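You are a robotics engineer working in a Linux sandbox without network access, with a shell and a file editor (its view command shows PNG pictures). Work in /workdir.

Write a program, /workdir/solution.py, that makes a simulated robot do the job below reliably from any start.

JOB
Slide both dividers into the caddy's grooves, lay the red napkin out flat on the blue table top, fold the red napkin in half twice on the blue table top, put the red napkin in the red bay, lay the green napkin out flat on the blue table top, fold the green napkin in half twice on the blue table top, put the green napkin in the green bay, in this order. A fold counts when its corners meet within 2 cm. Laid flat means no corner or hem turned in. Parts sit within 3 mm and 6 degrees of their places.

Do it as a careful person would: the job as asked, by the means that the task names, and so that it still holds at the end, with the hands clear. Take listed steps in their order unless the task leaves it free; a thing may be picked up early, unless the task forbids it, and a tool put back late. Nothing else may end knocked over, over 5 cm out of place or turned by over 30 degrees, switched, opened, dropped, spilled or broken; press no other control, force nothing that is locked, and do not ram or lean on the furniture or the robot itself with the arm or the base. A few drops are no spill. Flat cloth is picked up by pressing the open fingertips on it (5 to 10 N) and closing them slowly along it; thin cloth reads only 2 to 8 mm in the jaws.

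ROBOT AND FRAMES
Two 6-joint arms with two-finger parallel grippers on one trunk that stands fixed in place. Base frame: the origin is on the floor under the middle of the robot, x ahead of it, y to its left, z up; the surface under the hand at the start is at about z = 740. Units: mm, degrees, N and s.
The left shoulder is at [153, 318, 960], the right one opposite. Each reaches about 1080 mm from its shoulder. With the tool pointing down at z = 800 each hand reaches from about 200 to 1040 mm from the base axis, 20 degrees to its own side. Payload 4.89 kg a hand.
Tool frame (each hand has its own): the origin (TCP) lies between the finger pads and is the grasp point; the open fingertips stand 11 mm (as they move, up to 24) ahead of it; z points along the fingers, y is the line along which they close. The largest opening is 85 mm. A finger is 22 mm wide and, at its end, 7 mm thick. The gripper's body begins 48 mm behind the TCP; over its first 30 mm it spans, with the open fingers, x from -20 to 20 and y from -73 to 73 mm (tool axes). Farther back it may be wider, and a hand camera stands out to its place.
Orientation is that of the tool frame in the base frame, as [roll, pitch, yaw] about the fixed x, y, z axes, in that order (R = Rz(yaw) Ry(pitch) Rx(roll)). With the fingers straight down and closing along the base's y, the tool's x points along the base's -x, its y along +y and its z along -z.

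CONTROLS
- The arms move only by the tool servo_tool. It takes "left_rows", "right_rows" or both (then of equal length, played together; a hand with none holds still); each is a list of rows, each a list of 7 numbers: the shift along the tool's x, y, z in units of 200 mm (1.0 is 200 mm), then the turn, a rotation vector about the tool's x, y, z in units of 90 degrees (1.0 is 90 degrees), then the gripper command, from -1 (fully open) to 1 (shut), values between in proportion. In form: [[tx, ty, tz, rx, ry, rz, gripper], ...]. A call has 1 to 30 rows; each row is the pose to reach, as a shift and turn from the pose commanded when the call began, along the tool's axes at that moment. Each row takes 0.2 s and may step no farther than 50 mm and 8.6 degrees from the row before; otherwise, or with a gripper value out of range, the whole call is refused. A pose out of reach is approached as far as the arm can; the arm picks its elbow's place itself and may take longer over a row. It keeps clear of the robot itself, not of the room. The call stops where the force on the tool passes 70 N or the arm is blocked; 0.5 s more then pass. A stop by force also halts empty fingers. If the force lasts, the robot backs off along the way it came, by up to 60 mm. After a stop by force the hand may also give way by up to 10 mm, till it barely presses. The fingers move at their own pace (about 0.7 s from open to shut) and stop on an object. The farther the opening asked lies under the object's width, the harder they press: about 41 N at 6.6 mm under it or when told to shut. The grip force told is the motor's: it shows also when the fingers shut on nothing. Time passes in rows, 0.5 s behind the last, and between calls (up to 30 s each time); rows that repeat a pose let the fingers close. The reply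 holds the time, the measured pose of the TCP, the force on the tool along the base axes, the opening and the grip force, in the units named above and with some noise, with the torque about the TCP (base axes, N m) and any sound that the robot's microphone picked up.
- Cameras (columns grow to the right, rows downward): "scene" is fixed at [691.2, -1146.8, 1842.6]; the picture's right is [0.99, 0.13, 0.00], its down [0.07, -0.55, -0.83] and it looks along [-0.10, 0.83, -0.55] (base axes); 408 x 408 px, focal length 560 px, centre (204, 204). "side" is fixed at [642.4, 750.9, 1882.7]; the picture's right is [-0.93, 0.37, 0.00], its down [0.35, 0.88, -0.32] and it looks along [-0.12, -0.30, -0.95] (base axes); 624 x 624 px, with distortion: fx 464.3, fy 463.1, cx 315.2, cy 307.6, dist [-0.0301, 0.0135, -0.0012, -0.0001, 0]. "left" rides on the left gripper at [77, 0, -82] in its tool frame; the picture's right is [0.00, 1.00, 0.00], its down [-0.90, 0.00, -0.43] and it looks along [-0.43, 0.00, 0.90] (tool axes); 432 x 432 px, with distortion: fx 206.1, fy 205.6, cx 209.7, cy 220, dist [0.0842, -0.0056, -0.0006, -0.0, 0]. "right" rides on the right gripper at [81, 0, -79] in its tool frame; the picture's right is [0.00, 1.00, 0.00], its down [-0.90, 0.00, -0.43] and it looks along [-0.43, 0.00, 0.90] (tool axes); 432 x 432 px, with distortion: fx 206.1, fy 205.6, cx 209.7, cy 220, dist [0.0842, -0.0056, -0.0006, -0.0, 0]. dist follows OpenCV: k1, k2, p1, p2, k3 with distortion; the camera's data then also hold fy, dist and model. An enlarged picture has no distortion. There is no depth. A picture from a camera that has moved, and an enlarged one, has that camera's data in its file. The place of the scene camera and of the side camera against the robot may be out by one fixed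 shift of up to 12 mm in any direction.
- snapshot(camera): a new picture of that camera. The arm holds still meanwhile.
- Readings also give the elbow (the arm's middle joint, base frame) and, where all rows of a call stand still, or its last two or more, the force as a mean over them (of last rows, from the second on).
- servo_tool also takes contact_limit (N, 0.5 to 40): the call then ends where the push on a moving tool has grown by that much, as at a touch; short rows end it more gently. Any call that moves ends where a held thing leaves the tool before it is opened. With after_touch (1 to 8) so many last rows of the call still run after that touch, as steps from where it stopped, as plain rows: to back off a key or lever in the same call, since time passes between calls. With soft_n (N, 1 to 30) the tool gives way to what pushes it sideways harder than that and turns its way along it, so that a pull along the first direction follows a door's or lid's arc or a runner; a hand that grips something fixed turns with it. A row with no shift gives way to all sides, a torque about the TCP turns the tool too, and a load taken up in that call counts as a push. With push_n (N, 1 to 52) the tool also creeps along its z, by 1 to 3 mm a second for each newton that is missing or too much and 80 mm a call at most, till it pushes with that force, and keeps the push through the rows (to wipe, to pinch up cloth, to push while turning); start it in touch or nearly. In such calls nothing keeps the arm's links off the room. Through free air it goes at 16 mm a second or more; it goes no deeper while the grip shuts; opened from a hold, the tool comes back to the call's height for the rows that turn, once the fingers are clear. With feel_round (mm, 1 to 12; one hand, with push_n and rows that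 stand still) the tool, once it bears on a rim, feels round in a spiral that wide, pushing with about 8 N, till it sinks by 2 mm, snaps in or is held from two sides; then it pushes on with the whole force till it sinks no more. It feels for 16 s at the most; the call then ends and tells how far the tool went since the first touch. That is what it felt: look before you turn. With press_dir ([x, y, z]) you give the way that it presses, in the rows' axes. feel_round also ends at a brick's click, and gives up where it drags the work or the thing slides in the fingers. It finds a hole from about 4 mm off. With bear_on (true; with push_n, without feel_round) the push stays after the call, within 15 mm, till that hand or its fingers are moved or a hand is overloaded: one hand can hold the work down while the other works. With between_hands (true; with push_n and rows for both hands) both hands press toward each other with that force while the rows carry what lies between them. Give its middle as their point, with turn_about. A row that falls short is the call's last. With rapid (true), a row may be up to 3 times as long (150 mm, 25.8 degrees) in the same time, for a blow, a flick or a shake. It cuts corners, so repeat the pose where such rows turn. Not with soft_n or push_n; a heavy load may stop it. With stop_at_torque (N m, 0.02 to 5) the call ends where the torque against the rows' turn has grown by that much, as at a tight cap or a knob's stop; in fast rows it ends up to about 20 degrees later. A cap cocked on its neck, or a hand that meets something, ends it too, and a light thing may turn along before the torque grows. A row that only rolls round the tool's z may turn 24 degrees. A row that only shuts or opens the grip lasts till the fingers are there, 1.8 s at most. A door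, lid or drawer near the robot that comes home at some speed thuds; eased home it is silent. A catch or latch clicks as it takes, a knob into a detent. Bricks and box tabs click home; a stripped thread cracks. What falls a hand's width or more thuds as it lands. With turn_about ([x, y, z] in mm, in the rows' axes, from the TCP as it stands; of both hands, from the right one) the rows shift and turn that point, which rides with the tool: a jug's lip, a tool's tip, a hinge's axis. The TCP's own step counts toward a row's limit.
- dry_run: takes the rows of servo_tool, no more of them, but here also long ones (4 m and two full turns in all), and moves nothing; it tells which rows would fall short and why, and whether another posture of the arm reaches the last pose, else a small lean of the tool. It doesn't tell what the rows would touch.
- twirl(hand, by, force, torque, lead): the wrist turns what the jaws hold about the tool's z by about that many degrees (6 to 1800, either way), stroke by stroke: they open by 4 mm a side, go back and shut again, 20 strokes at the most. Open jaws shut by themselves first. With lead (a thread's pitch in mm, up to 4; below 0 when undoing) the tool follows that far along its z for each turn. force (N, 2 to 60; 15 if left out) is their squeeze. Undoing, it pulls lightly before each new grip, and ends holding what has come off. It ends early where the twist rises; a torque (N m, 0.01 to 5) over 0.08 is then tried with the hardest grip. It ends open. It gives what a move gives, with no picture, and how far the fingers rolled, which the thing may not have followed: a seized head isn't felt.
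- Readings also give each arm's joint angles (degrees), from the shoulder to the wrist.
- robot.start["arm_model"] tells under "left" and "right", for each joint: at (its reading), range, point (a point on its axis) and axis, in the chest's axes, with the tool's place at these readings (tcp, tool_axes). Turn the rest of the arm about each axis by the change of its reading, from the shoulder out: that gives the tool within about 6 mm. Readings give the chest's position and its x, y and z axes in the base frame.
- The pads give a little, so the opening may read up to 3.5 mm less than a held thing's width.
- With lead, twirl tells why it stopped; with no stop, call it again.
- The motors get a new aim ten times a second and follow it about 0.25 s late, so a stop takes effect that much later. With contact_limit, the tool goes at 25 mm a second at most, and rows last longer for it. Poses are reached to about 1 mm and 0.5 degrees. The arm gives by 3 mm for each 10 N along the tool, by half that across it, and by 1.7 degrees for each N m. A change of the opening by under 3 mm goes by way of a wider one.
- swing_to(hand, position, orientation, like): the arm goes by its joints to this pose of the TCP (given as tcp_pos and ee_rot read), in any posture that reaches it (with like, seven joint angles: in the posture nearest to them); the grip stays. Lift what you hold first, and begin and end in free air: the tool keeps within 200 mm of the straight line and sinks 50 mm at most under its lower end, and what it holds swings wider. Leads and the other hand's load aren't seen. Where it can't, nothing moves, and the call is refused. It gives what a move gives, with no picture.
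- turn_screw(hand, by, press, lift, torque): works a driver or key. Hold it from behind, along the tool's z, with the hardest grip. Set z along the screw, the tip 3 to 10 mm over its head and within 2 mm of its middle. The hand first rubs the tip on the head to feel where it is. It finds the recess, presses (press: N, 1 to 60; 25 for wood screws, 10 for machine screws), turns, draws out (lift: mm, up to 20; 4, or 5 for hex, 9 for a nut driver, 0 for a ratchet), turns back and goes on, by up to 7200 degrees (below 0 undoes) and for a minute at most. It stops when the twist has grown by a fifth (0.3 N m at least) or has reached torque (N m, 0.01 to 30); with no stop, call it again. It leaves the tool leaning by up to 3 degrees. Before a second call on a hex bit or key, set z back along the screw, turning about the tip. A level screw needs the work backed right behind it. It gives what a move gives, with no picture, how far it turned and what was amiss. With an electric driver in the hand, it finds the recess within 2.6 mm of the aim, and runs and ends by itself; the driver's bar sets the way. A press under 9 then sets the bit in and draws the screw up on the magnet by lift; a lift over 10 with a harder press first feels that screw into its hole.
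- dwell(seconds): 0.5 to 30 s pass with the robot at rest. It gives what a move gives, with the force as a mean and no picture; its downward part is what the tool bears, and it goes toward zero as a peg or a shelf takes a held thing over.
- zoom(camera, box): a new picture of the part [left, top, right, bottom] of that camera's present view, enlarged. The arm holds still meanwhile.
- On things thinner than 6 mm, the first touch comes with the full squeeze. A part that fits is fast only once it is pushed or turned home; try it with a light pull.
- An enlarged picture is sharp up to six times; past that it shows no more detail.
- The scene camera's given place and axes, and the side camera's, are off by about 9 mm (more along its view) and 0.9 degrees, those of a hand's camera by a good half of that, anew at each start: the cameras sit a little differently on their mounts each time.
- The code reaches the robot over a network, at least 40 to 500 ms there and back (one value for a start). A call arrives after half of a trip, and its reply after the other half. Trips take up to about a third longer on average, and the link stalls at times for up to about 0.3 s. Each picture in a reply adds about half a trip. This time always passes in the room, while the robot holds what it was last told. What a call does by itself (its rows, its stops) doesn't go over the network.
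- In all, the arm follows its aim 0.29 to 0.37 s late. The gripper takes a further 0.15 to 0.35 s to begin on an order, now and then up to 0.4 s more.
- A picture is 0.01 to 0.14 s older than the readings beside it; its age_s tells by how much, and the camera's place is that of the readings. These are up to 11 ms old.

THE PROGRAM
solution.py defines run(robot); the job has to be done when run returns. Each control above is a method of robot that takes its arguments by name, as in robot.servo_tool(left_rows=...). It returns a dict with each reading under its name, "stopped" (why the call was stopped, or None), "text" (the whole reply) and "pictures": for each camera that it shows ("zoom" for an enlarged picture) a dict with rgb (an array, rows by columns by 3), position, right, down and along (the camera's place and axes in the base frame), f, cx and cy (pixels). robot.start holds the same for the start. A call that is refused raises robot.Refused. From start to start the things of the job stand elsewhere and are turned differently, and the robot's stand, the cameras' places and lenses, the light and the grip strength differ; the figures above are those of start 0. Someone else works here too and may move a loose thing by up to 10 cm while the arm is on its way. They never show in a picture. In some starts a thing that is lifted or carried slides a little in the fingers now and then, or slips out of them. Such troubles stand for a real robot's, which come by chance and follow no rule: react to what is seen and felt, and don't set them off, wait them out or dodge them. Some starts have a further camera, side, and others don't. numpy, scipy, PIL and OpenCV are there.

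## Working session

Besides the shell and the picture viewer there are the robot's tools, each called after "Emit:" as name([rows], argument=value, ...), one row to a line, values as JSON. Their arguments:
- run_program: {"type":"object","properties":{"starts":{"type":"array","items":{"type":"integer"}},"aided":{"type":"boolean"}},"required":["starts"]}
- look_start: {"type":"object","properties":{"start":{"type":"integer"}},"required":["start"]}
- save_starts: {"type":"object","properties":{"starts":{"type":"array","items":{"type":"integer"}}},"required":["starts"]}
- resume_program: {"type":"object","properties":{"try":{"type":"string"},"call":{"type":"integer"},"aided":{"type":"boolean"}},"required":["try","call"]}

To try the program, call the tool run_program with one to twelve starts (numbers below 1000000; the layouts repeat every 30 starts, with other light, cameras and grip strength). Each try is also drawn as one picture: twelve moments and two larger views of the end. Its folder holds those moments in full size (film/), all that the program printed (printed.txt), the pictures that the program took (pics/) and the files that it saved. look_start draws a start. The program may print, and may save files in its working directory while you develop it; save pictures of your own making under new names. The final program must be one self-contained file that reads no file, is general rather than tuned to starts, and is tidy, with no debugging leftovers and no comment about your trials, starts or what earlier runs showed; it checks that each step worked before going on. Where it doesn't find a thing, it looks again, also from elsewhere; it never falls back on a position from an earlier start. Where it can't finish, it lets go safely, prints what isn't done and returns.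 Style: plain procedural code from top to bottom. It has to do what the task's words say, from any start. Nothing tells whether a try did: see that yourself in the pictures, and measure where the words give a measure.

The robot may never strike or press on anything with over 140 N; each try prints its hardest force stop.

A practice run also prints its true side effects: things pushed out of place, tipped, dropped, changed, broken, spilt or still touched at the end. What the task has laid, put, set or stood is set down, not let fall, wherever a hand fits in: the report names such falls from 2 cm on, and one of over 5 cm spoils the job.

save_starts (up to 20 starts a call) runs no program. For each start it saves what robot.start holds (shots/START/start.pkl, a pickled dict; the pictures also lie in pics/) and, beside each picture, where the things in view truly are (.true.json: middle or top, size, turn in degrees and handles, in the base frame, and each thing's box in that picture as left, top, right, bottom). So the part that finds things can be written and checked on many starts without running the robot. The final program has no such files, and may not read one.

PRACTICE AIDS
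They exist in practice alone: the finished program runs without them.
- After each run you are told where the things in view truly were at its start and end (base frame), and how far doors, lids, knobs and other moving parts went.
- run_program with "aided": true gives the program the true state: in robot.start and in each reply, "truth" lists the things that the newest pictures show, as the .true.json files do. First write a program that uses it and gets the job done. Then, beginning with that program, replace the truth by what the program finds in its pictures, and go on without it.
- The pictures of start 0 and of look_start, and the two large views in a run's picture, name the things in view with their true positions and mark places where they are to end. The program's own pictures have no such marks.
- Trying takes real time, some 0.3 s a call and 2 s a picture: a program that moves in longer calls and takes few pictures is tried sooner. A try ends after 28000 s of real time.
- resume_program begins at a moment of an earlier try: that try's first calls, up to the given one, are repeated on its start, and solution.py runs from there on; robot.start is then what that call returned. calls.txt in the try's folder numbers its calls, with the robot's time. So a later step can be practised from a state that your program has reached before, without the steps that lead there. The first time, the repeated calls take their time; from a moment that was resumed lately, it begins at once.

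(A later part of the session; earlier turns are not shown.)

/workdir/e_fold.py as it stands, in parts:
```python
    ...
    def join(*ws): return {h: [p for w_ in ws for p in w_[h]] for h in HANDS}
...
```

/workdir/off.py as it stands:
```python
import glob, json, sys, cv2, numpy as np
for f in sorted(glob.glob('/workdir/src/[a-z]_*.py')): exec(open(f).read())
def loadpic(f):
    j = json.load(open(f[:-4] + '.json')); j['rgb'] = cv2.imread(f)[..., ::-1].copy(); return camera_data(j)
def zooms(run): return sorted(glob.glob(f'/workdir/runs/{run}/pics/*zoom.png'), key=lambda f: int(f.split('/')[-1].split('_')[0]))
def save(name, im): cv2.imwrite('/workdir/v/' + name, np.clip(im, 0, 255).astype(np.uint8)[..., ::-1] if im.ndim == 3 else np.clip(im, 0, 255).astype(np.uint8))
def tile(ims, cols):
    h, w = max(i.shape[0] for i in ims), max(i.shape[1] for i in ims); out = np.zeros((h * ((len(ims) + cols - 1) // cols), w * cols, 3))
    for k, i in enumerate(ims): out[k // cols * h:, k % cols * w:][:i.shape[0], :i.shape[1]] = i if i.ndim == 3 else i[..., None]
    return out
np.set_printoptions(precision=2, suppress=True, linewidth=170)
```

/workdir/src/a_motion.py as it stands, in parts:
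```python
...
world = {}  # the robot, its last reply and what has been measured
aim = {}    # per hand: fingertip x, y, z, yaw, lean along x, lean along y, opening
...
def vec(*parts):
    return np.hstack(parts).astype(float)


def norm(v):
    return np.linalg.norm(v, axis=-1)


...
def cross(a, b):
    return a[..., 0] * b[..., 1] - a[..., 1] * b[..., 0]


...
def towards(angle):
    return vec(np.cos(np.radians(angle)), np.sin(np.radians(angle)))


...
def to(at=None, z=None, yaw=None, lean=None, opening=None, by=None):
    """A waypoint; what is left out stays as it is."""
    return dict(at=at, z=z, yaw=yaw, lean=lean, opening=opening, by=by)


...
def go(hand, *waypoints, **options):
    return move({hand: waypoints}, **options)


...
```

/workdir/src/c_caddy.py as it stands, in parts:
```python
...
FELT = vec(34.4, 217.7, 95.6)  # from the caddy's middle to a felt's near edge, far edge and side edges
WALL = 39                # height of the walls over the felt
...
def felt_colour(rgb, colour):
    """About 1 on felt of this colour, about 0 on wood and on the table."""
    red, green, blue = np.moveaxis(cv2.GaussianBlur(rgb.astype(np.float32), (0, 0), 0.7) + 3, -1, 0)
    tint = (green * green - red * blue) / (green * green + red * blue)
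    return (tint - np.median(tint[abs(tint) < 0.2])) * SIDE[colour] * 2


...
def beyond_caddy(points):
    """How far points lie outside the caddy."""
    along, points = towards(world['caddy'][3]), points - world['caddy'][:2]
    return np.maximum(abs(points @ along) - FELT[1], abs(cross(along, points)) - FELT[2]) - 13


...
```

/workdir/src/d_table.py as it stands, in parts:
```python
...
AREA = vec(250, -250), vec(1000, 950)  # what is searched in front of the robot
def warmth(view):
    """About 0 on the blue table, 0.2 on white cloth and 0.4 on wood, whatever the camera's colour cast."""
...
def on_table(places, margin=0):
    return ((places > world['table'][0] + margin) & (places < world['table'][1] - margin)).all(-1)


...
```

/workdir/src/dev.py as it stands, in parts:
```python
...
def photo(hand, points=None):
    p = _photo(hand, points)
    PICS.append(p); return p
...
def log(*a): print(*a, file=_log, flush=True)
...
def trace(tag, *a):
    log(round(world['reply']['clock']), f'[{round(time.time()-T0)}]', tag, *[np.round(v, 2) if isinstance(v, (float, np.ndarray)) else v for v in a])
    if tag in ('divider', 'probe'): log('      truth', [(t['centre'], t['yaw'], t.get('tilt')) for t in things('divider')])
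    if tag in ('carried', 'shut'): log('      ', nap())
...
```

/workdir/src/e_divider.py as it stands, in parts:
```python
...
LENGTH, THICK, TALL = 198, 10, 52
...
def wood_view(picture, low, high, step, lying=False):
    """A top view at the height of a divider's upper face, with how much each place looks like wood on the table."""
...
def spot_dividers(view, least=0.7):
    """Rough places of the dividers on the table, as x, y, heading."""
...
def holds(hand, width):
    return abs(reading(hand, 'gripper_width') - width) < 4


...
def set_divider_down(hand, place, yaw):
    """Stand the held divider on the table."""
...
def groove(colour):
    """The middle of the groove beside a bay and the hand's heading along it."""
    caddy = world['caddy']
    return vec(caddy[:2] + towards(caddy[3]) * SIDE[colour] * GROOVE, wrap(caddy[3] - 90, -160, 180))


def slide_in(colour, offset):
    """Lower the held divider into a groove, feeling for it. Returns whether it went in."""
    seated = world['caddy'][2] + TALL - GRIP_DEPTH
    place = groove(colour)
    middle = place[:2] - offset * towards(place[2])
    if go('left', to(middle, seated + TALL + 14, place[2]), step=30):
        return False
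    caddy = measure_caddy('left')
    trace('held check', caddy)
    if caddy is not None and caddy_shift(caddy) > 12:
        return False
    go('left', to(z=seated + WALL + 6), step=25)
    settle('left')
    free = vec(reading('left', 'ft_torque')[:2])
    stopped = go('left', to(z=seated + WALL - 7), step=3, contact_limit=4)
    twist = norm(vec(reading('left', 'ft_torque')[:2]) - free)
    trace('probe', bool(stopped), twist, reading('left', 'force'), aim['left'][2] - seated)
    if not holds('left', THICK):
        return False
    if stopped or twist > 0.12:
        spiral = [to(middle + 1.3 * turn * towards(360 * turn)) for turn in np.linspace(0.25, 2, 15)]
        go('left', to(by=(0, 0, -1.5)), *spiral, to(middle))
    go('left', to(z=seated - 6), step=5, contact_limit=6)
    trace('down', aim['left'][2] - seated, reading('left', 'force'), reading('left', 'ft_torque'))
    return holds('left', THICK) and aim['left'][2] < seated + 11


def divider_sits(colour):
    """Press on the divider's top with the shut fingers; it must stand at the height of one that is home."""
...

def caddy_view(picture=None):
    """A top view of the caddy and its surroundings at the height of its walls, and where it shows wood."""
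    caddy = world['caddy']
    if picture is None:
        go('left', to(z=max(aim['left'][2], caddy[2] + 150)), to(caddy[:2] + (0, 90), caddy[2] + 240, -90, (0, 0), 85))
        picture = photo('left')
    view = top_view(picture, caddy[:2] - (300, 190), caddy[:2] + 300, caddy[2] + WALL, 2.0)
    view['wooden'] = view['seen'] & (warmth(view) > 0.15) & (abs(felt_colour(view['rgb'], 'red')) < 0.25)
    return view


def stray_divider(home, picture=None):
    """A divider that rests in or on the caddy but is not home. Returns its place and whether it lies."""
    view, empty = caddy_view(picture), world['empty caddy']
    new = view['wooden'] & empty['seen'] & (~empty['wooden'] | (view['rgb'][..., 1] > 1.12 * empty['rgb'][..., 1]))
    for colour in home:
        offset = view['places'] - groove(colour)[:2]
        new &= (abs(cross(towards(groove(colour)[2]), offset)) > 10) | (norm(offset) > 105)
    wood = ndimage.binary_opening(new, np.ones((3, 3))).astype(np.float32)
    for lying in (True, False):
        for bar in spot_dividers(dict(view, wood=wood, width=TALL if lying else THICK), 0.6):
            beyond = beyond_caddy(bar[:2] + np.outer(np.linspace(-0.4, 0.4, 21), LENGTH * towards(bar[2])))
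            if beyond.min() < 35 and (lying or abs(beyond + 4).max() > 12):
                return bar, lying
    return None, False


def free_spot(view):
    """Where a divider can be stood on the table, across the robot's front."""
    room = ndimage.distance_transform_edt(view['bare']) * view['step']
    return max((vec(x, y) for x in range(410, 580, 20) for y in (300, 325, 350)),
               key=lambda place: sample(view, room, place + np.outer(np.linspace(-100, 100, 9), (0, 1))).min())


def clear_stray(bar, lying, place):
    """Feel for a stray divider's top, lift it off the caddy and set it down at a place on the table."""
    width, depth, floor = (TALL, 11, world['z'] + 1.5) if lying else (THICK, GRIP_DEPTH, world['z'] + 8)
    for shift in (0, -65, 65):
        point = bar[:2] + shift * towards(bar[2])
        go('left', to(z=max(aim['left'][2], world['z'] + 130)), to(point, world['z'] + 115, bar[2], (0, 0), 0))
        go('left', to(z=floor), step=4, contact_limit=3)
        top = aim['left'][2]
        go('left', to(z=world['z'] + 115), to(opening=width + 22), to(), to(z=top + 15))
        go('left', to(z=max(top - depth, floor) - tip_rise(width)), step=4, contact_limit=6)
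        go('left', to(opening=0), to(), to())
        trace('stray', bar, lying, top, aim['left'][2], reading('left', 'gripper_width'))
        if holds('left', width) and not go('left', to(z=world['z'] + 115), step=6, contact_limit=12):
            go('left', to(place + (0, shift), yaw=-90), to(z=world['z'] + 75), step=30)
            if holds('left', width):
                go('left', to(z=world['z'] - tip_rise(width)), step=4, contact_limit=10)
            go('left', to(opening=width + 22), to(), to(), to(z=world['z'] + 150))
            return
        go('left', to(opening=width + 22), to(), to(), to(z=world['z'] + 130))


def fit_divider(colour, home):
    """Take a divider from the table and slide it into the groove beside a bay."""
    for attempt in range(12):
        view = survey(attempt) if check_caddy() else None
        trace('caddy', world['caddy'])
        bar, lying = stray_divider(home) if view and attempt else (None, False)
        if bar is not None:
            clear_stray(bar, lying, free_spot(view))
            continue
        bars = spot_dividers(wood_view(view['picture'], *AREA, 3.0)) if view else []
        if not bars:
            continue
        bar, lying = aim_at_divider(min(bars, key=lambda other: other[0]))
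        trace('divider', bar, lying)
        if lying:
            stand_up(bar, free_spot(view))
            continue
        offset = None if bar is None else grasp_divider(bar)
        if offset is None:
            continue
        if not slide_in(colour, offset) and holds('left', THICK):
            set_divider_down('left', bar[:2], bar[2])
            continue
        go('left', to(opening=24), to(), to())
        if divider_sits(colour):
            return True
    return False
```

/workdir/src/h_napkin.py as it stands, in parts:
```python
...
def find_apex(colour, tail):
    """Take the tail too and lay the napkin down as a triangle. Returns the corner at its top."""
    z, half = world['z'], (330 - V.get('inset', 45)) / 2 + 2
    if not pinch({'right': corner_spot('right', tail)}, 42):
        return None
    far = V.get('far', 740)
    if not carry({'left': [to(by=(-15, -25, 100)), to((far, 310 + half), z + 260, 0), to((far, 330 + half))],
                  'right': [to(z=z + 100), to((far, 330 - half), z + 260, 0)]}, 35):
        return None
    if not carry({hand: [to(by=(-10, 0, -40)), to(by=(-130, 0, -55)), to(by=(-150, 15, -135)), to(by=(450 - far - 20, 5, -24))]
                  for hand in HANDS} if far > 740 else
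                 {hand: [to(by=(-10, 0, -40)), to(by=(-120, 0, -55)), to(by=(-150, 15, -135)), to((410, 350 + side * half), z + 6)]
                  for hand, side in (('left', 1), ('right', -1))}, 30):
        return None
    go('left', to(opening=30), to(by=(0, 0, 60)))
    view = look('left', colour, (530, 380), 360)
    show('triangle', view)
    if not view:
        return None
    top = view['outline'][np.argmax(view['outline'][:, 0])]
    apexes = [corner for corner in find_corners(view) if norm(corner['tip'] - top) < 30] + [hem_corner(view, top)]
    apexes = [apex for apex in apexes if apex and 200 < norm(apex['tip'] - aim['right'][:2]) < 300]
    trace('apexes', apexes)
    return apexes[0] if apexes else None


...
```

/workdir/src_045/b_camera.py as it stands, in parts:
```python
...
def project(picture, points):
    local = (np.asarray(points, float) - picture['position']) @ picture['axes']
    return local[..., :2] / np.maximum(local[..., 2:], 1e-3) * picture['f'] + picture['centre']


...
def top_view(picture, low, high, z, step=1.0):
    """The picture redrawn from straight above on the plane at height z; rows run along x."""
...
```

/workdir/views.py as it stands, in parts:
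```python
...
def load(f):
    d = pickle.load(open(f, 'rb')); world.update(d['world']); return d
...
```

View /workdir/v/a.png

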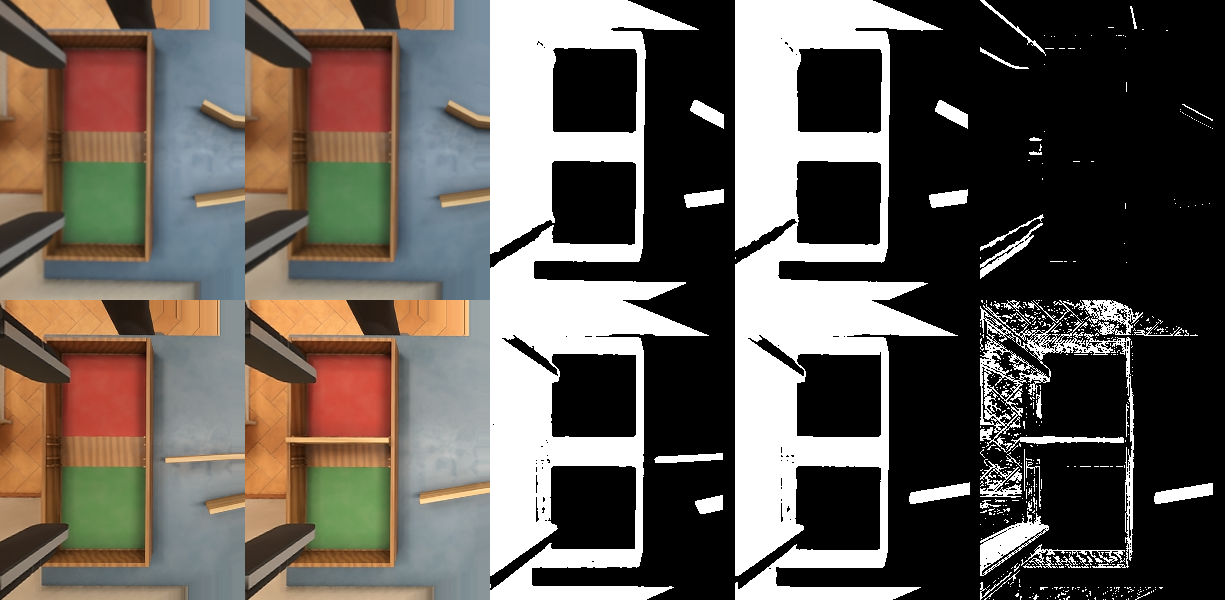

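```bash
cd /workdir; python3 - <<'E'
p='src/e_divider.py'; s=open(p).read()
a=s.index('def caddy_view'); b=s.index('def free_spot')
s=s[:a]+'''def caddy_view(picture=None):
    """A top view of the caddy and its surroundings at the height of its walls, with how bright the wood in it is."""
    caddy = world['caddy']
    if picture is None:
        go('left', to(z=max(aim['left'][2], caddy[2] + 150)), to(caddy[:2] + (0, 30), caddy[2] + 290, -90, (0, 0), 85))
        picture = photo('left')
    view = top_view(picture, caddy[:2] - (300, 170), caddy[:2] + 300, caddy[2] + WALL, 2.0)
    view['seen'] &= (view['pixels'][..., 1] < picture.get('fingers', 1e9) - 8) & on_table(view['places'], -20)
    wooden = (warmth(view) > 0.15) & (abs(felt_colour(view['rgb'], 'red')) < 0.25)
    view['wood'] = view['rgb'][..., 1] / np.median(view['rgb'][..., 1][view['seen']]) * wooden * view['seen']
    return view


def off_caddy(bar):
    """How far points along a divider lie outside the caddy."""
    along = towards(world['caddy'][3])
    points = bar[:2] + np.outer(np.linspace(-0.5, 0.5, 21), LENGTH * towards(bar[2])) - world['caddy'][:2]
    return np.maximum(abs(points @ along) - FELT[1], abs(cross(along, points)) - FELT[2]) - 13


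def stray_divider(home, picture=None):
    """A divider that rests in or on the caddy but is not home. Returns its place and whether it lies."""
    view, empty = caddy_view(picture), world['empty caddy']
    clear = (empty['wood'] == 0) | (off_caddy_points(view['places']) > 10)
    new = (view['wood'] > 1.1 * ndimage.maximum_filter(empty['wood'] * ~clear, 3)) & empty['seen']
    for colour in home:
        offset = view['places'] - groove(colour)[:2]
        new &= (abs(cross(towards(groove(colour)[2]), offset)) > 10) | (norm(offset) > 105)
    wood = ndimage.binary_opening(new, np.ones((2, 2))).astype(np.float32)
    world['dbg'] = wood
    for lying in (True, False):
        for bar in spot_dividers(dict(view, wood=wood, width=TALL if lying else THICK), 0.55):
            if off_caddy(bar) < 20:
                return bar, lying
    return None, False


'''+s[b:]
s=s.replace('''    """How far points along a divider lie outside the caddy."""
    along = towards(world['caddy'][3])
    points = bar[:2] + np.outer(np.linspace(-0.5, 0.5, 21), LENGTH * towards(bar[2])) - world['caddy'][:2]
    return np.maximum(abs(points @ along) - FELT[1], abs(cross(along, points)) - FELT[2]) - 13
''','''    """How far a divider is from the caddy."""
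    return beyond_caddy(bar[:2] + np.outer(np.linspace(-0.5, 0.5, 21), LENGTH * towards(bar[2]))).min()
''').replace("    clear = (empty['wood'] == 0) | (off_caddy_points(view['places']) > 10)\n    new = (view['wood'] > 1.1 * ndimage.maximum_filter(empty['wood'] * ~clear, 3)) & empty['seen']",
"    before = ndimage.maximum_filter(empty['wood'] * (beyond_caddy(view['places']) < 10), 3)\n    new = (view['wood'] > 1.1 * before) & empty['seen']")
s=s.replace('''        top = aim['left'][2]
        go('left', to(z=world['z'] + 115), to(opening=width + 22), to(), to(z=top + 15))
''','''        top = aim['left'][2]
        trace('tap', top)
        if top < world['z'] + (THICK - 3 if lying else TALL - 3):
            continue
        go('left', to(z=world['z'] + 115), to(opening=width + 22), to(), to(z=top + 15))
''').replace('''        go('left', to(opening=width + 22), to(), to(), to(z=world['z'] + 130))

''','''        go('left', to(opening=width + 22), to(), to())
    go('left', to(z=world['z'] + 130))

''')
a=s.index("        bar, lying = stray_divider(home) if view and attempt"); b=s.index("        if not bars:\n            continue")
s=s[:a]+'''        if not view:
            continue
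        bars = [bar for bar in spot_dividers(wood_view(view['picture'], *AREA, 3.0)) if off_caddy(bar) > 0]
        bar, lying = stray_divider(home) if len(bars) + len(home) < 2 else (None, False)
        if bar is not None:
            clear_stray(bar, lying, free_spot(view))
            continue
'''+s[b:]
s=s.replace("    trace('probe'","    trace('probe'").replace('''        if not slide_in(colour, offset) and holds('left', THICK):
            set_divider_down('left', bar[:2], bar[2])
            continue
        go('left', to(opening=24), to(), to())
        if divider_sits(colour):
            return True
''','''        if not slide_in(colour, offset) and holds('left', THICK):
            set_divider_down('left', bar[:2], bar[2])
            continue
        go('left', to(opening=24), to(), to())
        if off_caddy(vec(aim['left'][:2], aim['left'][3])) < -60 and divider_sits(colour):
            return True
''')
open(p,'w').write(s)
E
cat > /tmp/s.py <<'E'
exec(open('/workdir/off.py').read()); V={}
world.update(z=740., caddy=vec(589,45,746,0), table=np.array([[329,-92],[887,852.]]))
ims=[]
for n in range(12):
    fs=[f for f in zooms(f'034_start{n}')]
    sel=[f for f in fs for p in [loadpic(f)] if abs(p['position'][0]-589)<25 and abs(p['position'][1]-122)<40 and 1030<p['position'][2]<1060]
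    world['empty caddy']=caddy_view(loadpic(sel[0]))
    print(n, stray_divider(['red'], loadpic(sel[-1])), stray_divider([], loadpic(sel[-1]))); ims.append(world['dbg']*255)
for n in (2,9):
    sel=[f for f in zooms(f'046_start{n}') for p in [loadpic(f)] if abs(p['position'][0]-589)<25 and abs(p['position'][1]-212)<25 and 1070<p['position'][2]<1110]
    world['empty caddy']=caddy_view(loadpic(sel[0])); print(n,[stray_divider([], loadpic(f))[0] for f in sel[1:]])
E
python3 /tmp/s.py; cat > brief.py <<'E'
import sys,re
for s in sys.argv[2:]:
    print('==',s); on=False; out=[]
    L=open(f'/workdir/runs/{sys.argv[1]}_start{s}/log.txt').read().split('\n')
    for i,l in enumerate(L):
        if l.startswith('VARIANT'): on=True; out.append('\n#'+re.findall(r"'colour': '(\w+)",l)[0]); continue
        if not on: continue
        m=re.match(r'(\d+) \[\d+\] (.*)',l)
        if 'STOP' in l: out.append('STOP:'+('slip' if 'left the tool' in l else 'force' if 'force on' in l else 'reach '+''.join(re.findall(r'(\w+) hand out.*?\(row \d+: ([^(;]*)',l)[0]) if 'reach' in l else l[:60]))
        if not m: continue
        t=m[2]
        if t.startswith('VIEW'):
            n=t.split()[1]
            if 'corner' not in n: out.append(('\n  ' if 'heap' in n else '')+n+f'@{m[1]}:'+t.split()[2])
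        elif t.startswith('corner'): out.append('c%s'%(round(float(re.findall(r"'short': ([\d.]+)",t)[0])) if 'short' in t else 'None'))
        elif t.startswith('uncurl'): out.append('U'+t.split()[1])
        elif t.startswith('rubbed'): out.append('R')
        elif t.startswith('shut'): out.append('p'+'/'.join(x.split(', ')[2] for x in re.findall(r'\((.*?)\)',t)))
        elif t.startswith('box'): out.append('box'+re.findall(r'array\((\[.*?\])\)',t)[1].replace(' ',''))
        elif t.startswith('put down'): out.append('PUT')
    print(' '.join(out))
E
python3 brief.py 046 0 1 2 3 4 5 6 7 8 10 11
```

```text
0 (array([613.,  35., -90.]), False) (array([567.,  37., -90.]), False)
1 (None, False) (array([565.,  37., -90.]), False)
2 (None, False) (array([557.,  37., -90.]), False)
3 (None, False) (array([565.,  39., -90.]), False)
4 (None, False) (array([565.,  29., -90.]), False)
5 (array([529.,  93., -86.]), True) (array([531.,  89., -86.]), True)
6 (None, False) (array([561.,  33., -90.]), False)
7 (None, False) (array([565.,  39., -90.]), False)
8 (None, False) (array([565.,  37., -90.]), False)
9 (None, False) (array([567.,  37., -90.]), False)
10 (None, False) (array([563.,  39., -90.]), False)
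11 (None, False) (array([563.,  37., -90.]), False)
2 [None, None, None, None, None, None, None, None]
9 [array([567.,  35., -90.]), array([551.,  33., -92.])]
== 0

#red 
  01_heap@136:0.33 p2.1 02_kite@170:0.21 p0.0 p1.4 03_triangle@204:0.58 p2.0 04_laid@237:1.02 box[302.,305.] c3 c13 U0.3 R c12 R c14 U1.2 c0 c1 c1 12_flat@326:1.01 box[301.8,305.] p2.1/1.8 13_strip@367:0.53 box[309.1,154.3] p16.7/16.8 p2.3/3.7 14_packet@430:0.28 box[164.,156.8] p4.3/7.2 15_bay@477:None 
#green 
  16_heap@484:0.26 p6.6 17_kite@520:0.13 p0.3 p1.9 18_triangle@556:0.59 p2.1 19_laid@594:0.99 box[300.,299.9] c4 c5 U0.0 R c5 c1 c11 U1.6 c11 R c17 U1.9 c18 
  28_heap@744:0.98 p1.4 29_kite@773:0.29 PUT 
  30_heap@789:0.58 p1.7 31_kite@812:0.13 PUT PUT
== 1

#red 
  01_heap@227:0.33 p1.8 02_kite@260:0.26 p0.1 p1.5 03_triangle@303:0.59 p1.9 04_laid@340:1.01 box[302.6,303.9] c25 U2.1 c19 R c2 c14 U1.9 c6 R c5 c0 c1 13_flat@457:1.01 box[303.1,303.3] p1.9/2.0 14_strip@501:0.53 box[308.6,154.9] p17.3/18.5 p2.4/2.7 15_packet@575:0.28 box[164.3,157.1] p0.0/5.5 PUT
== 2

#red 
  01_heap@546:0.33 p1.9 02_kite@576:0.28 p0.1 p1.7 03_triangle@610:0.59 p2.4 04_laid@644:0.99 box[302.2,299.7] c3 c25 U1.5 c10 R c12 U1.4 c6 c2 c10 U1.8 c37 R c40 U2.1 c39 
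  15_heap@836:1.0 STOP:force p1.5 16_kite@867:0.22 p6.6 17_triangle@901:0.62
== 3

#red 
  01_heap@180:0.33 p5.2 02_kite@216:0.25 p0.0 p4.3 03_triangle@256:0.58 p1.5 04_laid@288:1.01 box[300.7,305.6] c1 c7 U1.7 c3 c10 U2.1 c8 R c4 c1 12_flat@371:1.0 box[299.6,303.9] p1.8/1.6 13_strip@404:0.52 box[309.7,151.4] STOP:force p26.4/21.8 p4.4/11.2 14_packet@472:0.28 box[158.4,158.1] p4.5/6.3 15_bay@508:None 
#green 
  16_heap@516:0.26 p6.3 17_kite@564:0.14 p5.3 18_triangle@592:0.52 p2.1 STOP:slip 19_laid@625:0.98 box[297.6,298.2] c8 U0.0 R c4 c13 U1.7 c2 c1 c1 26_flat@698:0.99 box[295.7,303.1] p1.8/1.8 27_strip@727:0.51 box[307.6,150.9] p17.4/16.3 p5.3/12.3 28_packet@800:0.3 box[164.2,166.4] 29_bay@840:None
== 4

#red 
  01_heap@154:0.33 p1.8 02_kite@188:0.28 p0.0 p4.3 03_triangle@229:0.57 p2.1 04_laid@264:1.01 box[301.5,304.7] c5 c1 c4 c7 U1.0 c30 R c18 U1.9 c27 
  12_heap@394:1.01 p1.7 13_kite@420:0.22 PUT 
  14_heap@437:0.46 p3.6 15_kite@474:0.02 PUT PUT
== 5

#red 
  01_heap@143:0.33 p2.6 02_kite@179:0.27 p0.2 p2.7 03_triangle@218:0.6 p1.9 04_laid@252:0.97 box[298.3,297.] c13 U2.8 c10 R c5 U2.1 c12 
  09_heap@327:0.96 p0.0 p1.9 10_kite@364:0.26 p3.7 11_triangle@398:0.6 p1.4 12_laid@434:1.0 box[302.8,298.4] c1 c14 U1.0 c4 c1 c0 18_flat@481:1.0 box[302.5,298.4] p2.0/1.9 19_strip@515:0.52 box[304.6,153.6] p16.9/16.5 p3.3/10.7 20_packet@593:0.3 box[171.9,165.9] p4.5/2.7 21_bay@630:None 
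#green 
  22_heap@638:0.26 p4.7 23_kite@674:0.13 p1.0 p1.9 24_triangle@708:0.59 p3.9 25_laid@750:0.88 box[292.4,283.5] c1 c7 U1.5 c16 R c11 U1.5 c15 
  31_heap@828:0.89 STOP:force p0.3 p2.1 32_kite@879:0.16 p3.5
== 6

#red 
  01_heap@146:0.33 p1.9 02_kite@175:0.24 p0.9 p2.2 03_triangle@214:0.57 p2.2 04_laid@248:1.0 box[298.7,301.4] c5 U1.9 c23 R c7 U0.0 R c6 c15 U1.6 c12 R c13 U0.1 R c13 
  13_heap@391:1.01 STOP:force p1.6 14_kite@421:0.21 p1.7 15_triangle@450:0.51 p1.6 STOP:reach rightthe arm would meet the other arm PUT 
  16_heap@483:0.52 p0.0 p2.2 17_kite@522:0.16 p2.0 18_triangle@546:0.55 p0.1 p0.5 p2.0 19_laid@599:0.99 box[299.9,303.1] c2 c5 c17 U1.8 c3 c1 25_flat@647:0.99 box[298.7,303.2] p2.0/1.3 26_strip@678:0.53 box[308.8,156.6] STOP:force p15.4/16.0 STOP:force p3.5/3.7 27_packet@746:0.29 box[161.2,168.8] p4.2/1.6 28_bay@793:None 
#green 
  29_heap@801:0.26 p4.3 30_kite@838:0.16 p1.3 STOP:slip PUT 
  31_heap@876:0.22 p2.1
== 7

#red 
  01_heap@208:0.33 p1.9 02_kite@244:0.26 p0.0 p1.4 03_triangle@281:0.58 p3.5 04_laid@324:1.0 box[301.,302.] c6 U1.7 c7 R c2 c0 c4 c2 11_flat@391:1.01 box[301.5,304.2] p2.2/2.1 12_strip@432:0.53 box[311.9,153.1] p18.2/15.5 STOP:force p7.5/12.2 13_packet@498:0.28 box[166.8,165.1] PUT
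== 8

#red 
  01_heap@167:0.33 p2.0 02_kite@205:0.26 p0.0 p1.5 03_triangle@243:0.58 p1.9 04_laid@290:1.03 box[305.3,304.4] c4 c3 c0 c4 09_flat@320:1.03 box[305.2,304.6] p1.6/2.0 10_strip@365:0.53 box[309.,153.4] p16.6/17.1 p4.9/2.9 11_packet@437:0.3 box[176.,156.] p5.5/4.9 12_bay@477:None 
#green 
  13_heap@486:0.26 p5.2 14_kite@525:0.09 p4.2 15_triangle@557:0.58 p2.1 16_laid@601:0.85 box[284.5,284.3] c10 U0.0 R c2 c12 U0.9 c2 c2 c6 U1.2 c23 R c17 U1.2 c15 
  26_heap@794:0.91 p1.5 27_kite@832:0.33 p2.2 28_triangle@858:0.63 p0.0 p2.1
== 10

#red 
  01_heap@160:0.33 p2.2 02_kite@197:0.29 p1.2 PUT 
  03_heap@240:0.26 p1.9 04_kite@266:0.23 p1.5 STOP:reach leftthe arm can't take that pose from this posture 05_triangle@293:0.8 p0.4 p3.7 STOP:reach leftthe arm would meet the other arm PUT STOP:reach leftthe arm would meet the other arm STOP:reach rightthe arm would meet the other arm 
  06_heap@346:0.29 p0.0 p2.0 07_kite@410:0.24 PUT PUT
== 11

#red 
  01_heap@165:0.33 p2.1 02_kite@201:0.27 p0.7 p2.0 03_triangle@235:0.56 p1.6 04_laid@273:1.0 box[297.5,303.1] c3 c1 c2 c1 09_flat@301:1.0 box[298.,303.8] p2.1/1.9 10_strip@337:0.52 box[308.3,152.2] p16.6/16.9 p2.6/3.5 11_packet@406:0.28 box[163.1,154.6] p5.9/2.1 12_bay@443:None 
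#green 
  13_heap@452:0.26 p0.0 p8.3 14_kite@496:0.08 PUT 
  15_heap@515:0.33 p1.4 16_kite@544:0.18 p0.0 p1.6 17_triangle@579:0.53 p1.4 18_laid@615:0.86 box[292.7,279.8] c3 c24 U1.4 cNone 
  22_heap@661:0.91 STOP:force p0.0 p0.1 p0.0 PUT PUT
```

```bash
cd /workdir; python3 views.py 046 laid 6 190 310
```

```text
(no output)
```

View /workdir/v/a.png

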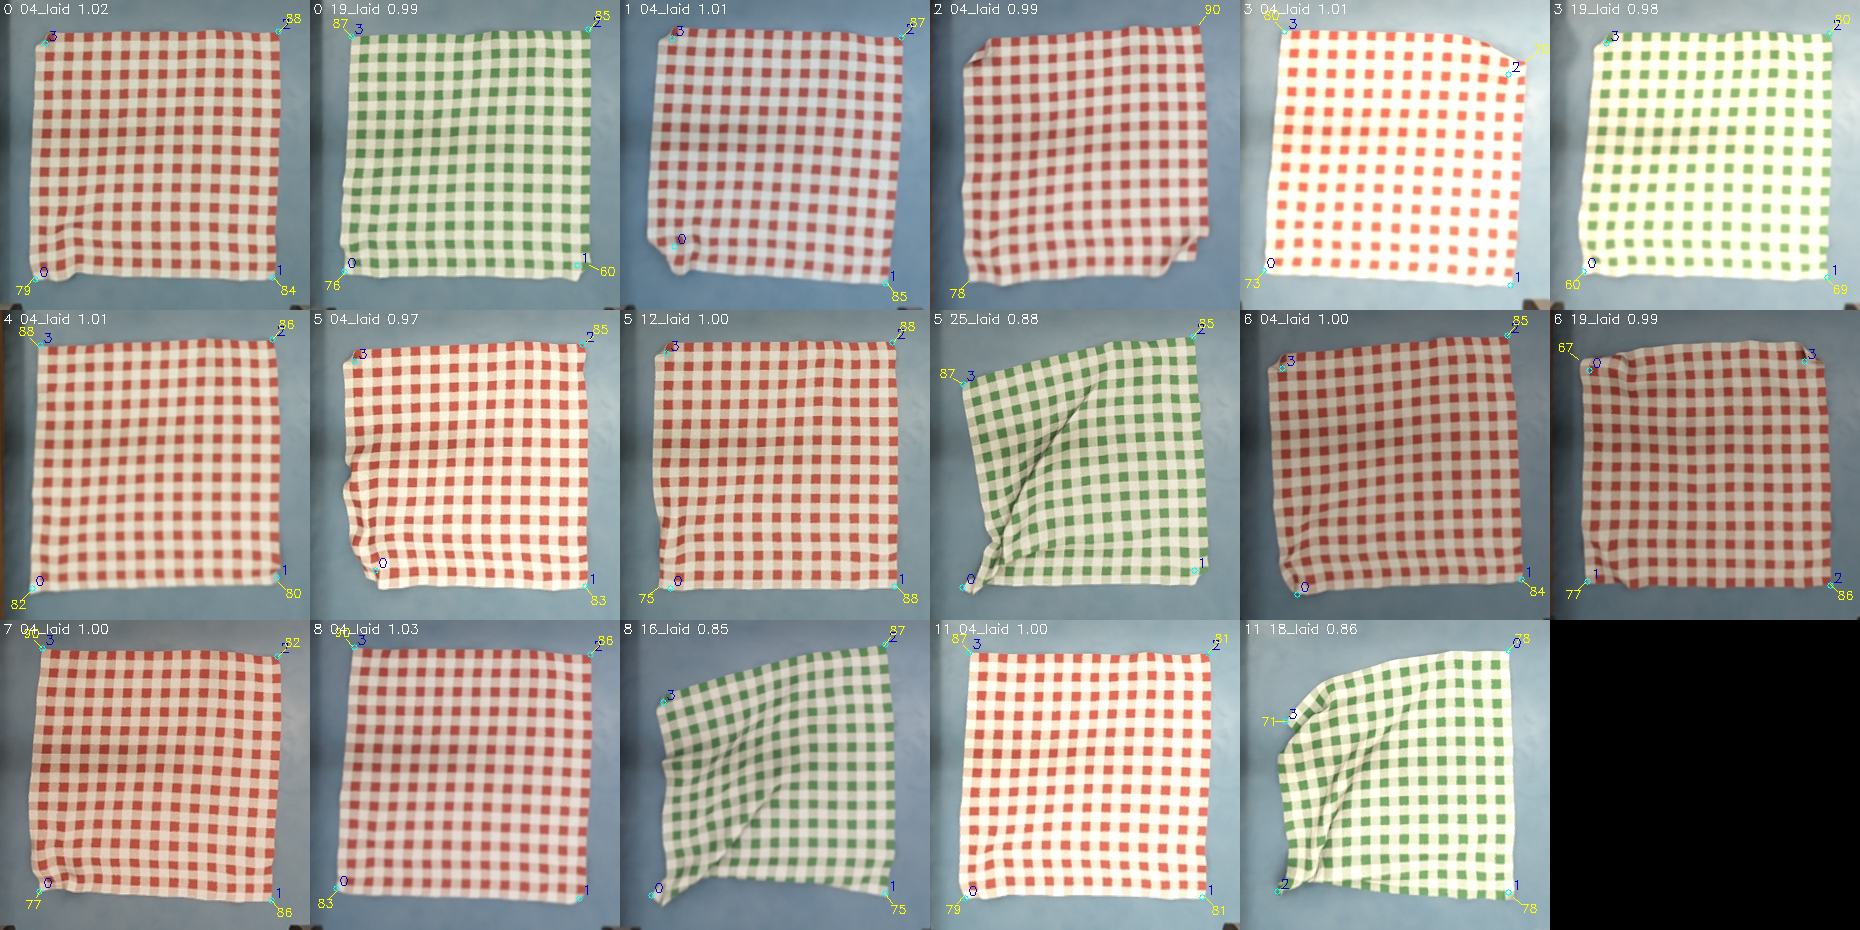

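```bash
cd /workdir; cat > corners.py <<'E'
exec(open('/workdir/off.py').read()); import pickle, re
ims=[]
for s in sys.argv[2:]:
    L=open(f'runs/{sys.argv[1]}_start{s}/log.txt').read().split('\n'); act=''; prev=None; items=[]
    for i,l in enumerate(L):
        if ' uncurl ' in l: act+='U'+l.split()[-1]
        if ' rubbed' in l: act+='R'
        if ' mend ' in l: act+=l.split(' mend ')[1][:12]
        m=re.search(r'VIEW (\d+_corner)',l)
        if m and 'short' in L[i+2]:
            tip=vec(*map(float,re.search(r'array\(\[(.*?)\]',L[i+2])[1].split(','))); short=float(re.search(r"'short': ([\d.]+)",L[i+2])[1]); inw=float(re.search(r"'inward': ([-\d.]+)",L[i+2])[1])
            if short>=5 or act:
                d=pickle.load(open(f'runs/{sys.argv[1]}_start{s}/{m[1]}.pkl','rb')); world.update(d['world'])
                u=towards(inw); g=np.mgrid[0:150,0:150]*0.7; P=tip+(g[0][...,None]-15)*towards(inw-45)+(g[1][...,None]-15)*towards(inw+45)
                px=project(d['picture'],np.dstack([P,np.full((150,150),741.)])).astype(np.float32); im=cv2.remap(d['picture']['rgb'],px,None,cv2.INTER_LINEAR)
                z=''
                if d['truth']:
                    c=np.array(d['truth'][0],float); k=np.argmin(norm(c[:,:2]-tip)); q=((c[k,:2]-tip)@np.array([towards(inw+45),towards(inw-45)]).T+15)/0.7
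                    cv2.circle(im,(int(q[0]),int(q[1])),3,(0,255,255),1); z=f'#{k} z{c[k,2]-741:.0f}'
                im[-26:]=0; cv2.putText(im,f'{s}:{m[1][:2]} c{short:.0f} {z}',(2,135),0,0.4,(255,255,255),1); cv2.putText(im,act,(2,147),0,0.4,(255,255,0),1); ims.append(im)
            act=''
save('a.png',tile(ims,12))
E
python3 corners.py 046 0 1 2 3 4 5 6 7 8 11
```

```text
(no output)
```

View /workdir/v/a.png

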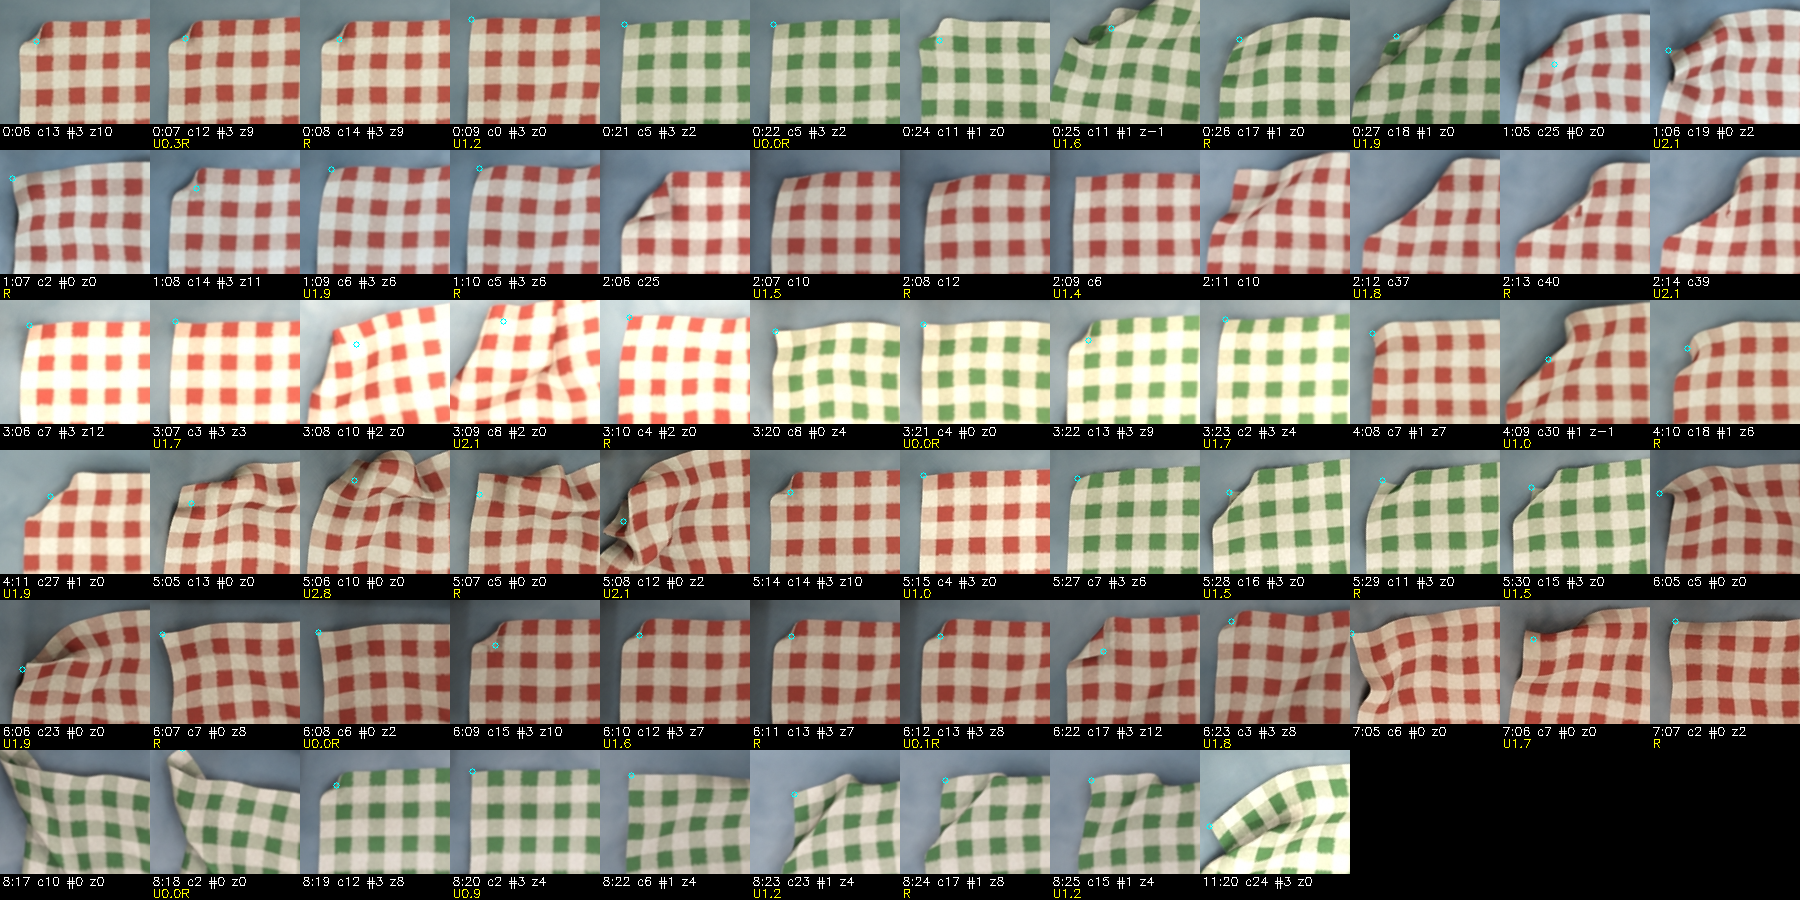

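```bash
cd /workdir; for s in 0 1 3 5 6 7 8 11; do echo == $s; grep "STATE" runs/046_start$s/log.txt | grep -v "gathered\| in \| bay " | sed 's/STATE //; s/, /,/g'; done; python3 views.py 046 strip,packet 6 170 300
```

```text
== 0
367 strip [[552,194,741],[550,495,742],[549,501,742],[546,199,741]] 307.0 751.0 []
404 shut [[567,248,742],[558,446,742],[557,462,742],[562,246,741]] 216.0 785.0 [2.3,2.9]
406 hang [[566,332,777],[556,360,773],[549,360,754],[556,350,771]] 40.0 917.0 [2.3,2.9]
416 laid [[383,203,742],[382,213,741],[365,213,741],[381,207,742]] 21.0 787.0 [2.3,3.4]
430 packet [[382,203,742],[382,213,741],[364,213,741],[380,207,742]] 21.0 757.0 []
454 scooped [[381,203,742],[381,212,741],[363,213,741],[379,206,742]] 21.0 758.0 [4.2,7.2]
456 hang [[418,199,841],[432,218,824],[433,224,809],[428,208,839]] 43.0 973.0 [4.2,2.5]
== 1
501 strip [[550,200,741],[548,496,742],[547,501,742],[547,202,741]] 301.0 750.0 []
546 shut [[550,248,741],[549,453,742],[545,466,742],[543,240,741]] 226.0 784.0 [2.4,2.7]
548 hang [[547,347,777],[545,354,772],[539,361,756],[527,355,758]] 29.0 918.0 [2.4,2.7]
559 laid [[380,224,743],[383,219,741],[363,226,741],[364,236,741]] 25.0 788.0 [2.4,2.7]
575 packet [[382,223,743],[384,218,741],[365,225,741],[365,235,741]] 25.0 759.0 []
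== 3
404 strip [[528,181,744],[553,484,741],[544,490,741],[520,189,741]] 309.0 752.0 []
446 shut [[531,226,744],[544,444,741],[533,454,741],[528,228,741]] 228.0 784.0 [4.2,11.2]
448 hang [[531,334,758],[543,344,767],[525,349,753],[525,340,752]] 24.0 916.0 [4.2,3.2]
458 laid [[368,227,746],[376,217,741],[364,231,741],[363,231,741]] 19.0 786.0 [4.2,3.4]
472 packet [[368,227,746],[377,217,741],[364,231,741],[363,231,741]] 20.0 753.0 []
487 scooped [[360,241,746],[364,228,741],[353,243,741],[351,246,741]] 22.0 755.0 [1.9,2.3]
490 hang [[400,243,826],[411,218,821],[415,306,765],[405,333,770]] 126.0 972.0 [1.9,2.3]
727 strip [[526,192,741],[525,497,742],[525,502,741],[506,214,740]] 310.0 754.0 []
774 shut [[528,240,741],[538,451,741],[536,462,741],[512,258,740]] 222.0 782.0 [5.3,12.3]
776 hang [[526,331,774],[547,350,771],[543,342,755],[511,343,776]] 38.0 917.0 [4.7,12.3]
787 laid [[374,222,754],[374,195,741],[361,201,741],[376,234,742]] 39.0 786.0 [4.7,11.4]
800 packet [[375,223,755],[374,195,741],[361,202,742],[377,235,742]] 40.0 758.0 []
818 scooped [[384,212,748],[374,195,741],[360,201,742],[379,220,743]] 27.0 763.0 [2.7,2.8]
821 hang [[405,210,844],[413,197,820],[412,206,805],[412,219,838]] 40.0 979.0 [2.7,2.8]
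== 5
515 strip [[548,196,742],[548,492,746],[545,498,746],[546,197,741]] 302.0 756.0 []
566 shut [[543,236,744],[546,453,746],[541,462,748],[542,235,741]] 227.0 784.0 [2.5,10.7]
569 hang [[528,349,759],[545,356,769],[513,361,743],[504,353,741]] 50.0 917.0 [2.5,10.7]
579 laid [[368,234,741],[387,211,741],[339,256,741],[338,271,741]] 77.0 786.0 [2.5,2.1]
593 packet [[368,236,742],[388,212,741],[340,257,741],[339,272,741]] 77.0 758.0 []
607 scooped [[368,229,741],[387,208,741],[337,251,741],[335,266,741]] 78.0 761.0 [1.8,1.8]
611 hang [[417,230,831],[419,227,827],[440,295,780],[434,308,780]] 95.0 975.0 [1.8,1.8]
== 6
678 strip [[540,196,759],[521,185,747],[555,487,741],[537,479,740]] 304.0 759.0 []
718 shut [[570,252,753],[547,242,747],[564,440,741],[539,442,740]] 200.0 783.0 [2.4,2.9]
721 hang [[562,312,789],[547,321,776],[553,337,772],[528,331,765]] 46.0 916.0 [2.4,2.9]
731 laid [[395,196,753],[383,220,748],[382,211,742],[376,231,749]] 40.0 786.0 [2.4,2.9]
746 packet [[393,202,758],[382,221,748],[383,211,742],[376,232,749]] 36.0 763.0 []
771 scooped [[385,204,758],[376,222,748],[376,213,741],[370,234,749]] 35.0 762.0 [4.2,1.6]
774 hang [[408,286,792],[403,227,825],[423,222,818],[427,290,790]] 76.0 972.0 [3.5,1.6]
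== 7
432 strip [[523,185,744],[554,485,743],[547,494,746],[523,212,741]] 310.0 754.0 []
471 shut [[524,227,743],[561,439,741],[555,453,746],[518,245,741]] 228.0 775.0 [4.4,10.3]
473 hang [[515,333,758],[561,345,772],[543,359,745],[499,350,758]] 64.0 907.0 [4.1,10.3]
483 laid [[379,233,741],[383,217,741],[425,227,743],[330,284,741]] 111.0 784.0 [4.5,2.1]
498 packet [[377,236,741],[382,219,741],[425,227,742],[329,284,741]] 112.0 778.0 []
== 8
365 strip [[550,194,741],[540,494,742],[546,500,741],[533,214,741]] 306.0 754.0 []
409 shut [[550,241,743],[548,444,741],[542,472,742],[533,255,741]] 231.0 784.0 [4.9,2.9]
411 hang [[549,341,773],[553,356,778],[541,354,741],[532,351,784]] 44.0 918.0 [4.7,2.9]
422 laid [[380,216,746],[384,210,746],[350,219,741],[394,233,743]] 46.0 787.0 [4.7,2.9]
437 packet [[381,216,745],[385,210,746],[350,219,741],[394,233,743]] 46.0 761.0 []
453 scooped [[381,217,747],[378,212,747],[344,222,741],[388,236,743]] 46.0 767.0 [2.2,2.0]
456 hang [[406,222,841],[412,221,823],[428,265,780],[421,271,826]] 78.0 977.0 [2.2,2.0]
== 11
337 strip [[540,189,742],[550,487,743],[548,493,743],[542,192,741]] 304.0 752.0 []
377 shut [[557,244,742],[555,441,743],[553,454,743],[557,240,741]] 214.0 784.0 [2.6,2.7]
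380 hang [[556,318,779],[552,356,775],[543,362,758],[555,336,769]] 50.0 917.0 [2.6,2.7]
390 laid [[384,205,744],[382,209,741],[365,210,741],[379,204,743]] 20.0 785.0 [2.6,2.7]
406 packet [[384,205,743],[382,209,741],[365,210,741],[379,204,742]] 20.0 756.0 []
419 scooped [[373,209,743],[373,211,741],[356,215,741],[368,208,743]] 18.0 757.0 [2.5,2.1]
422 hang [[410,214,827],[425,218,822],[427,267,787],[417,266,788]] 69.0 974.0 [2.5,2.1]
```

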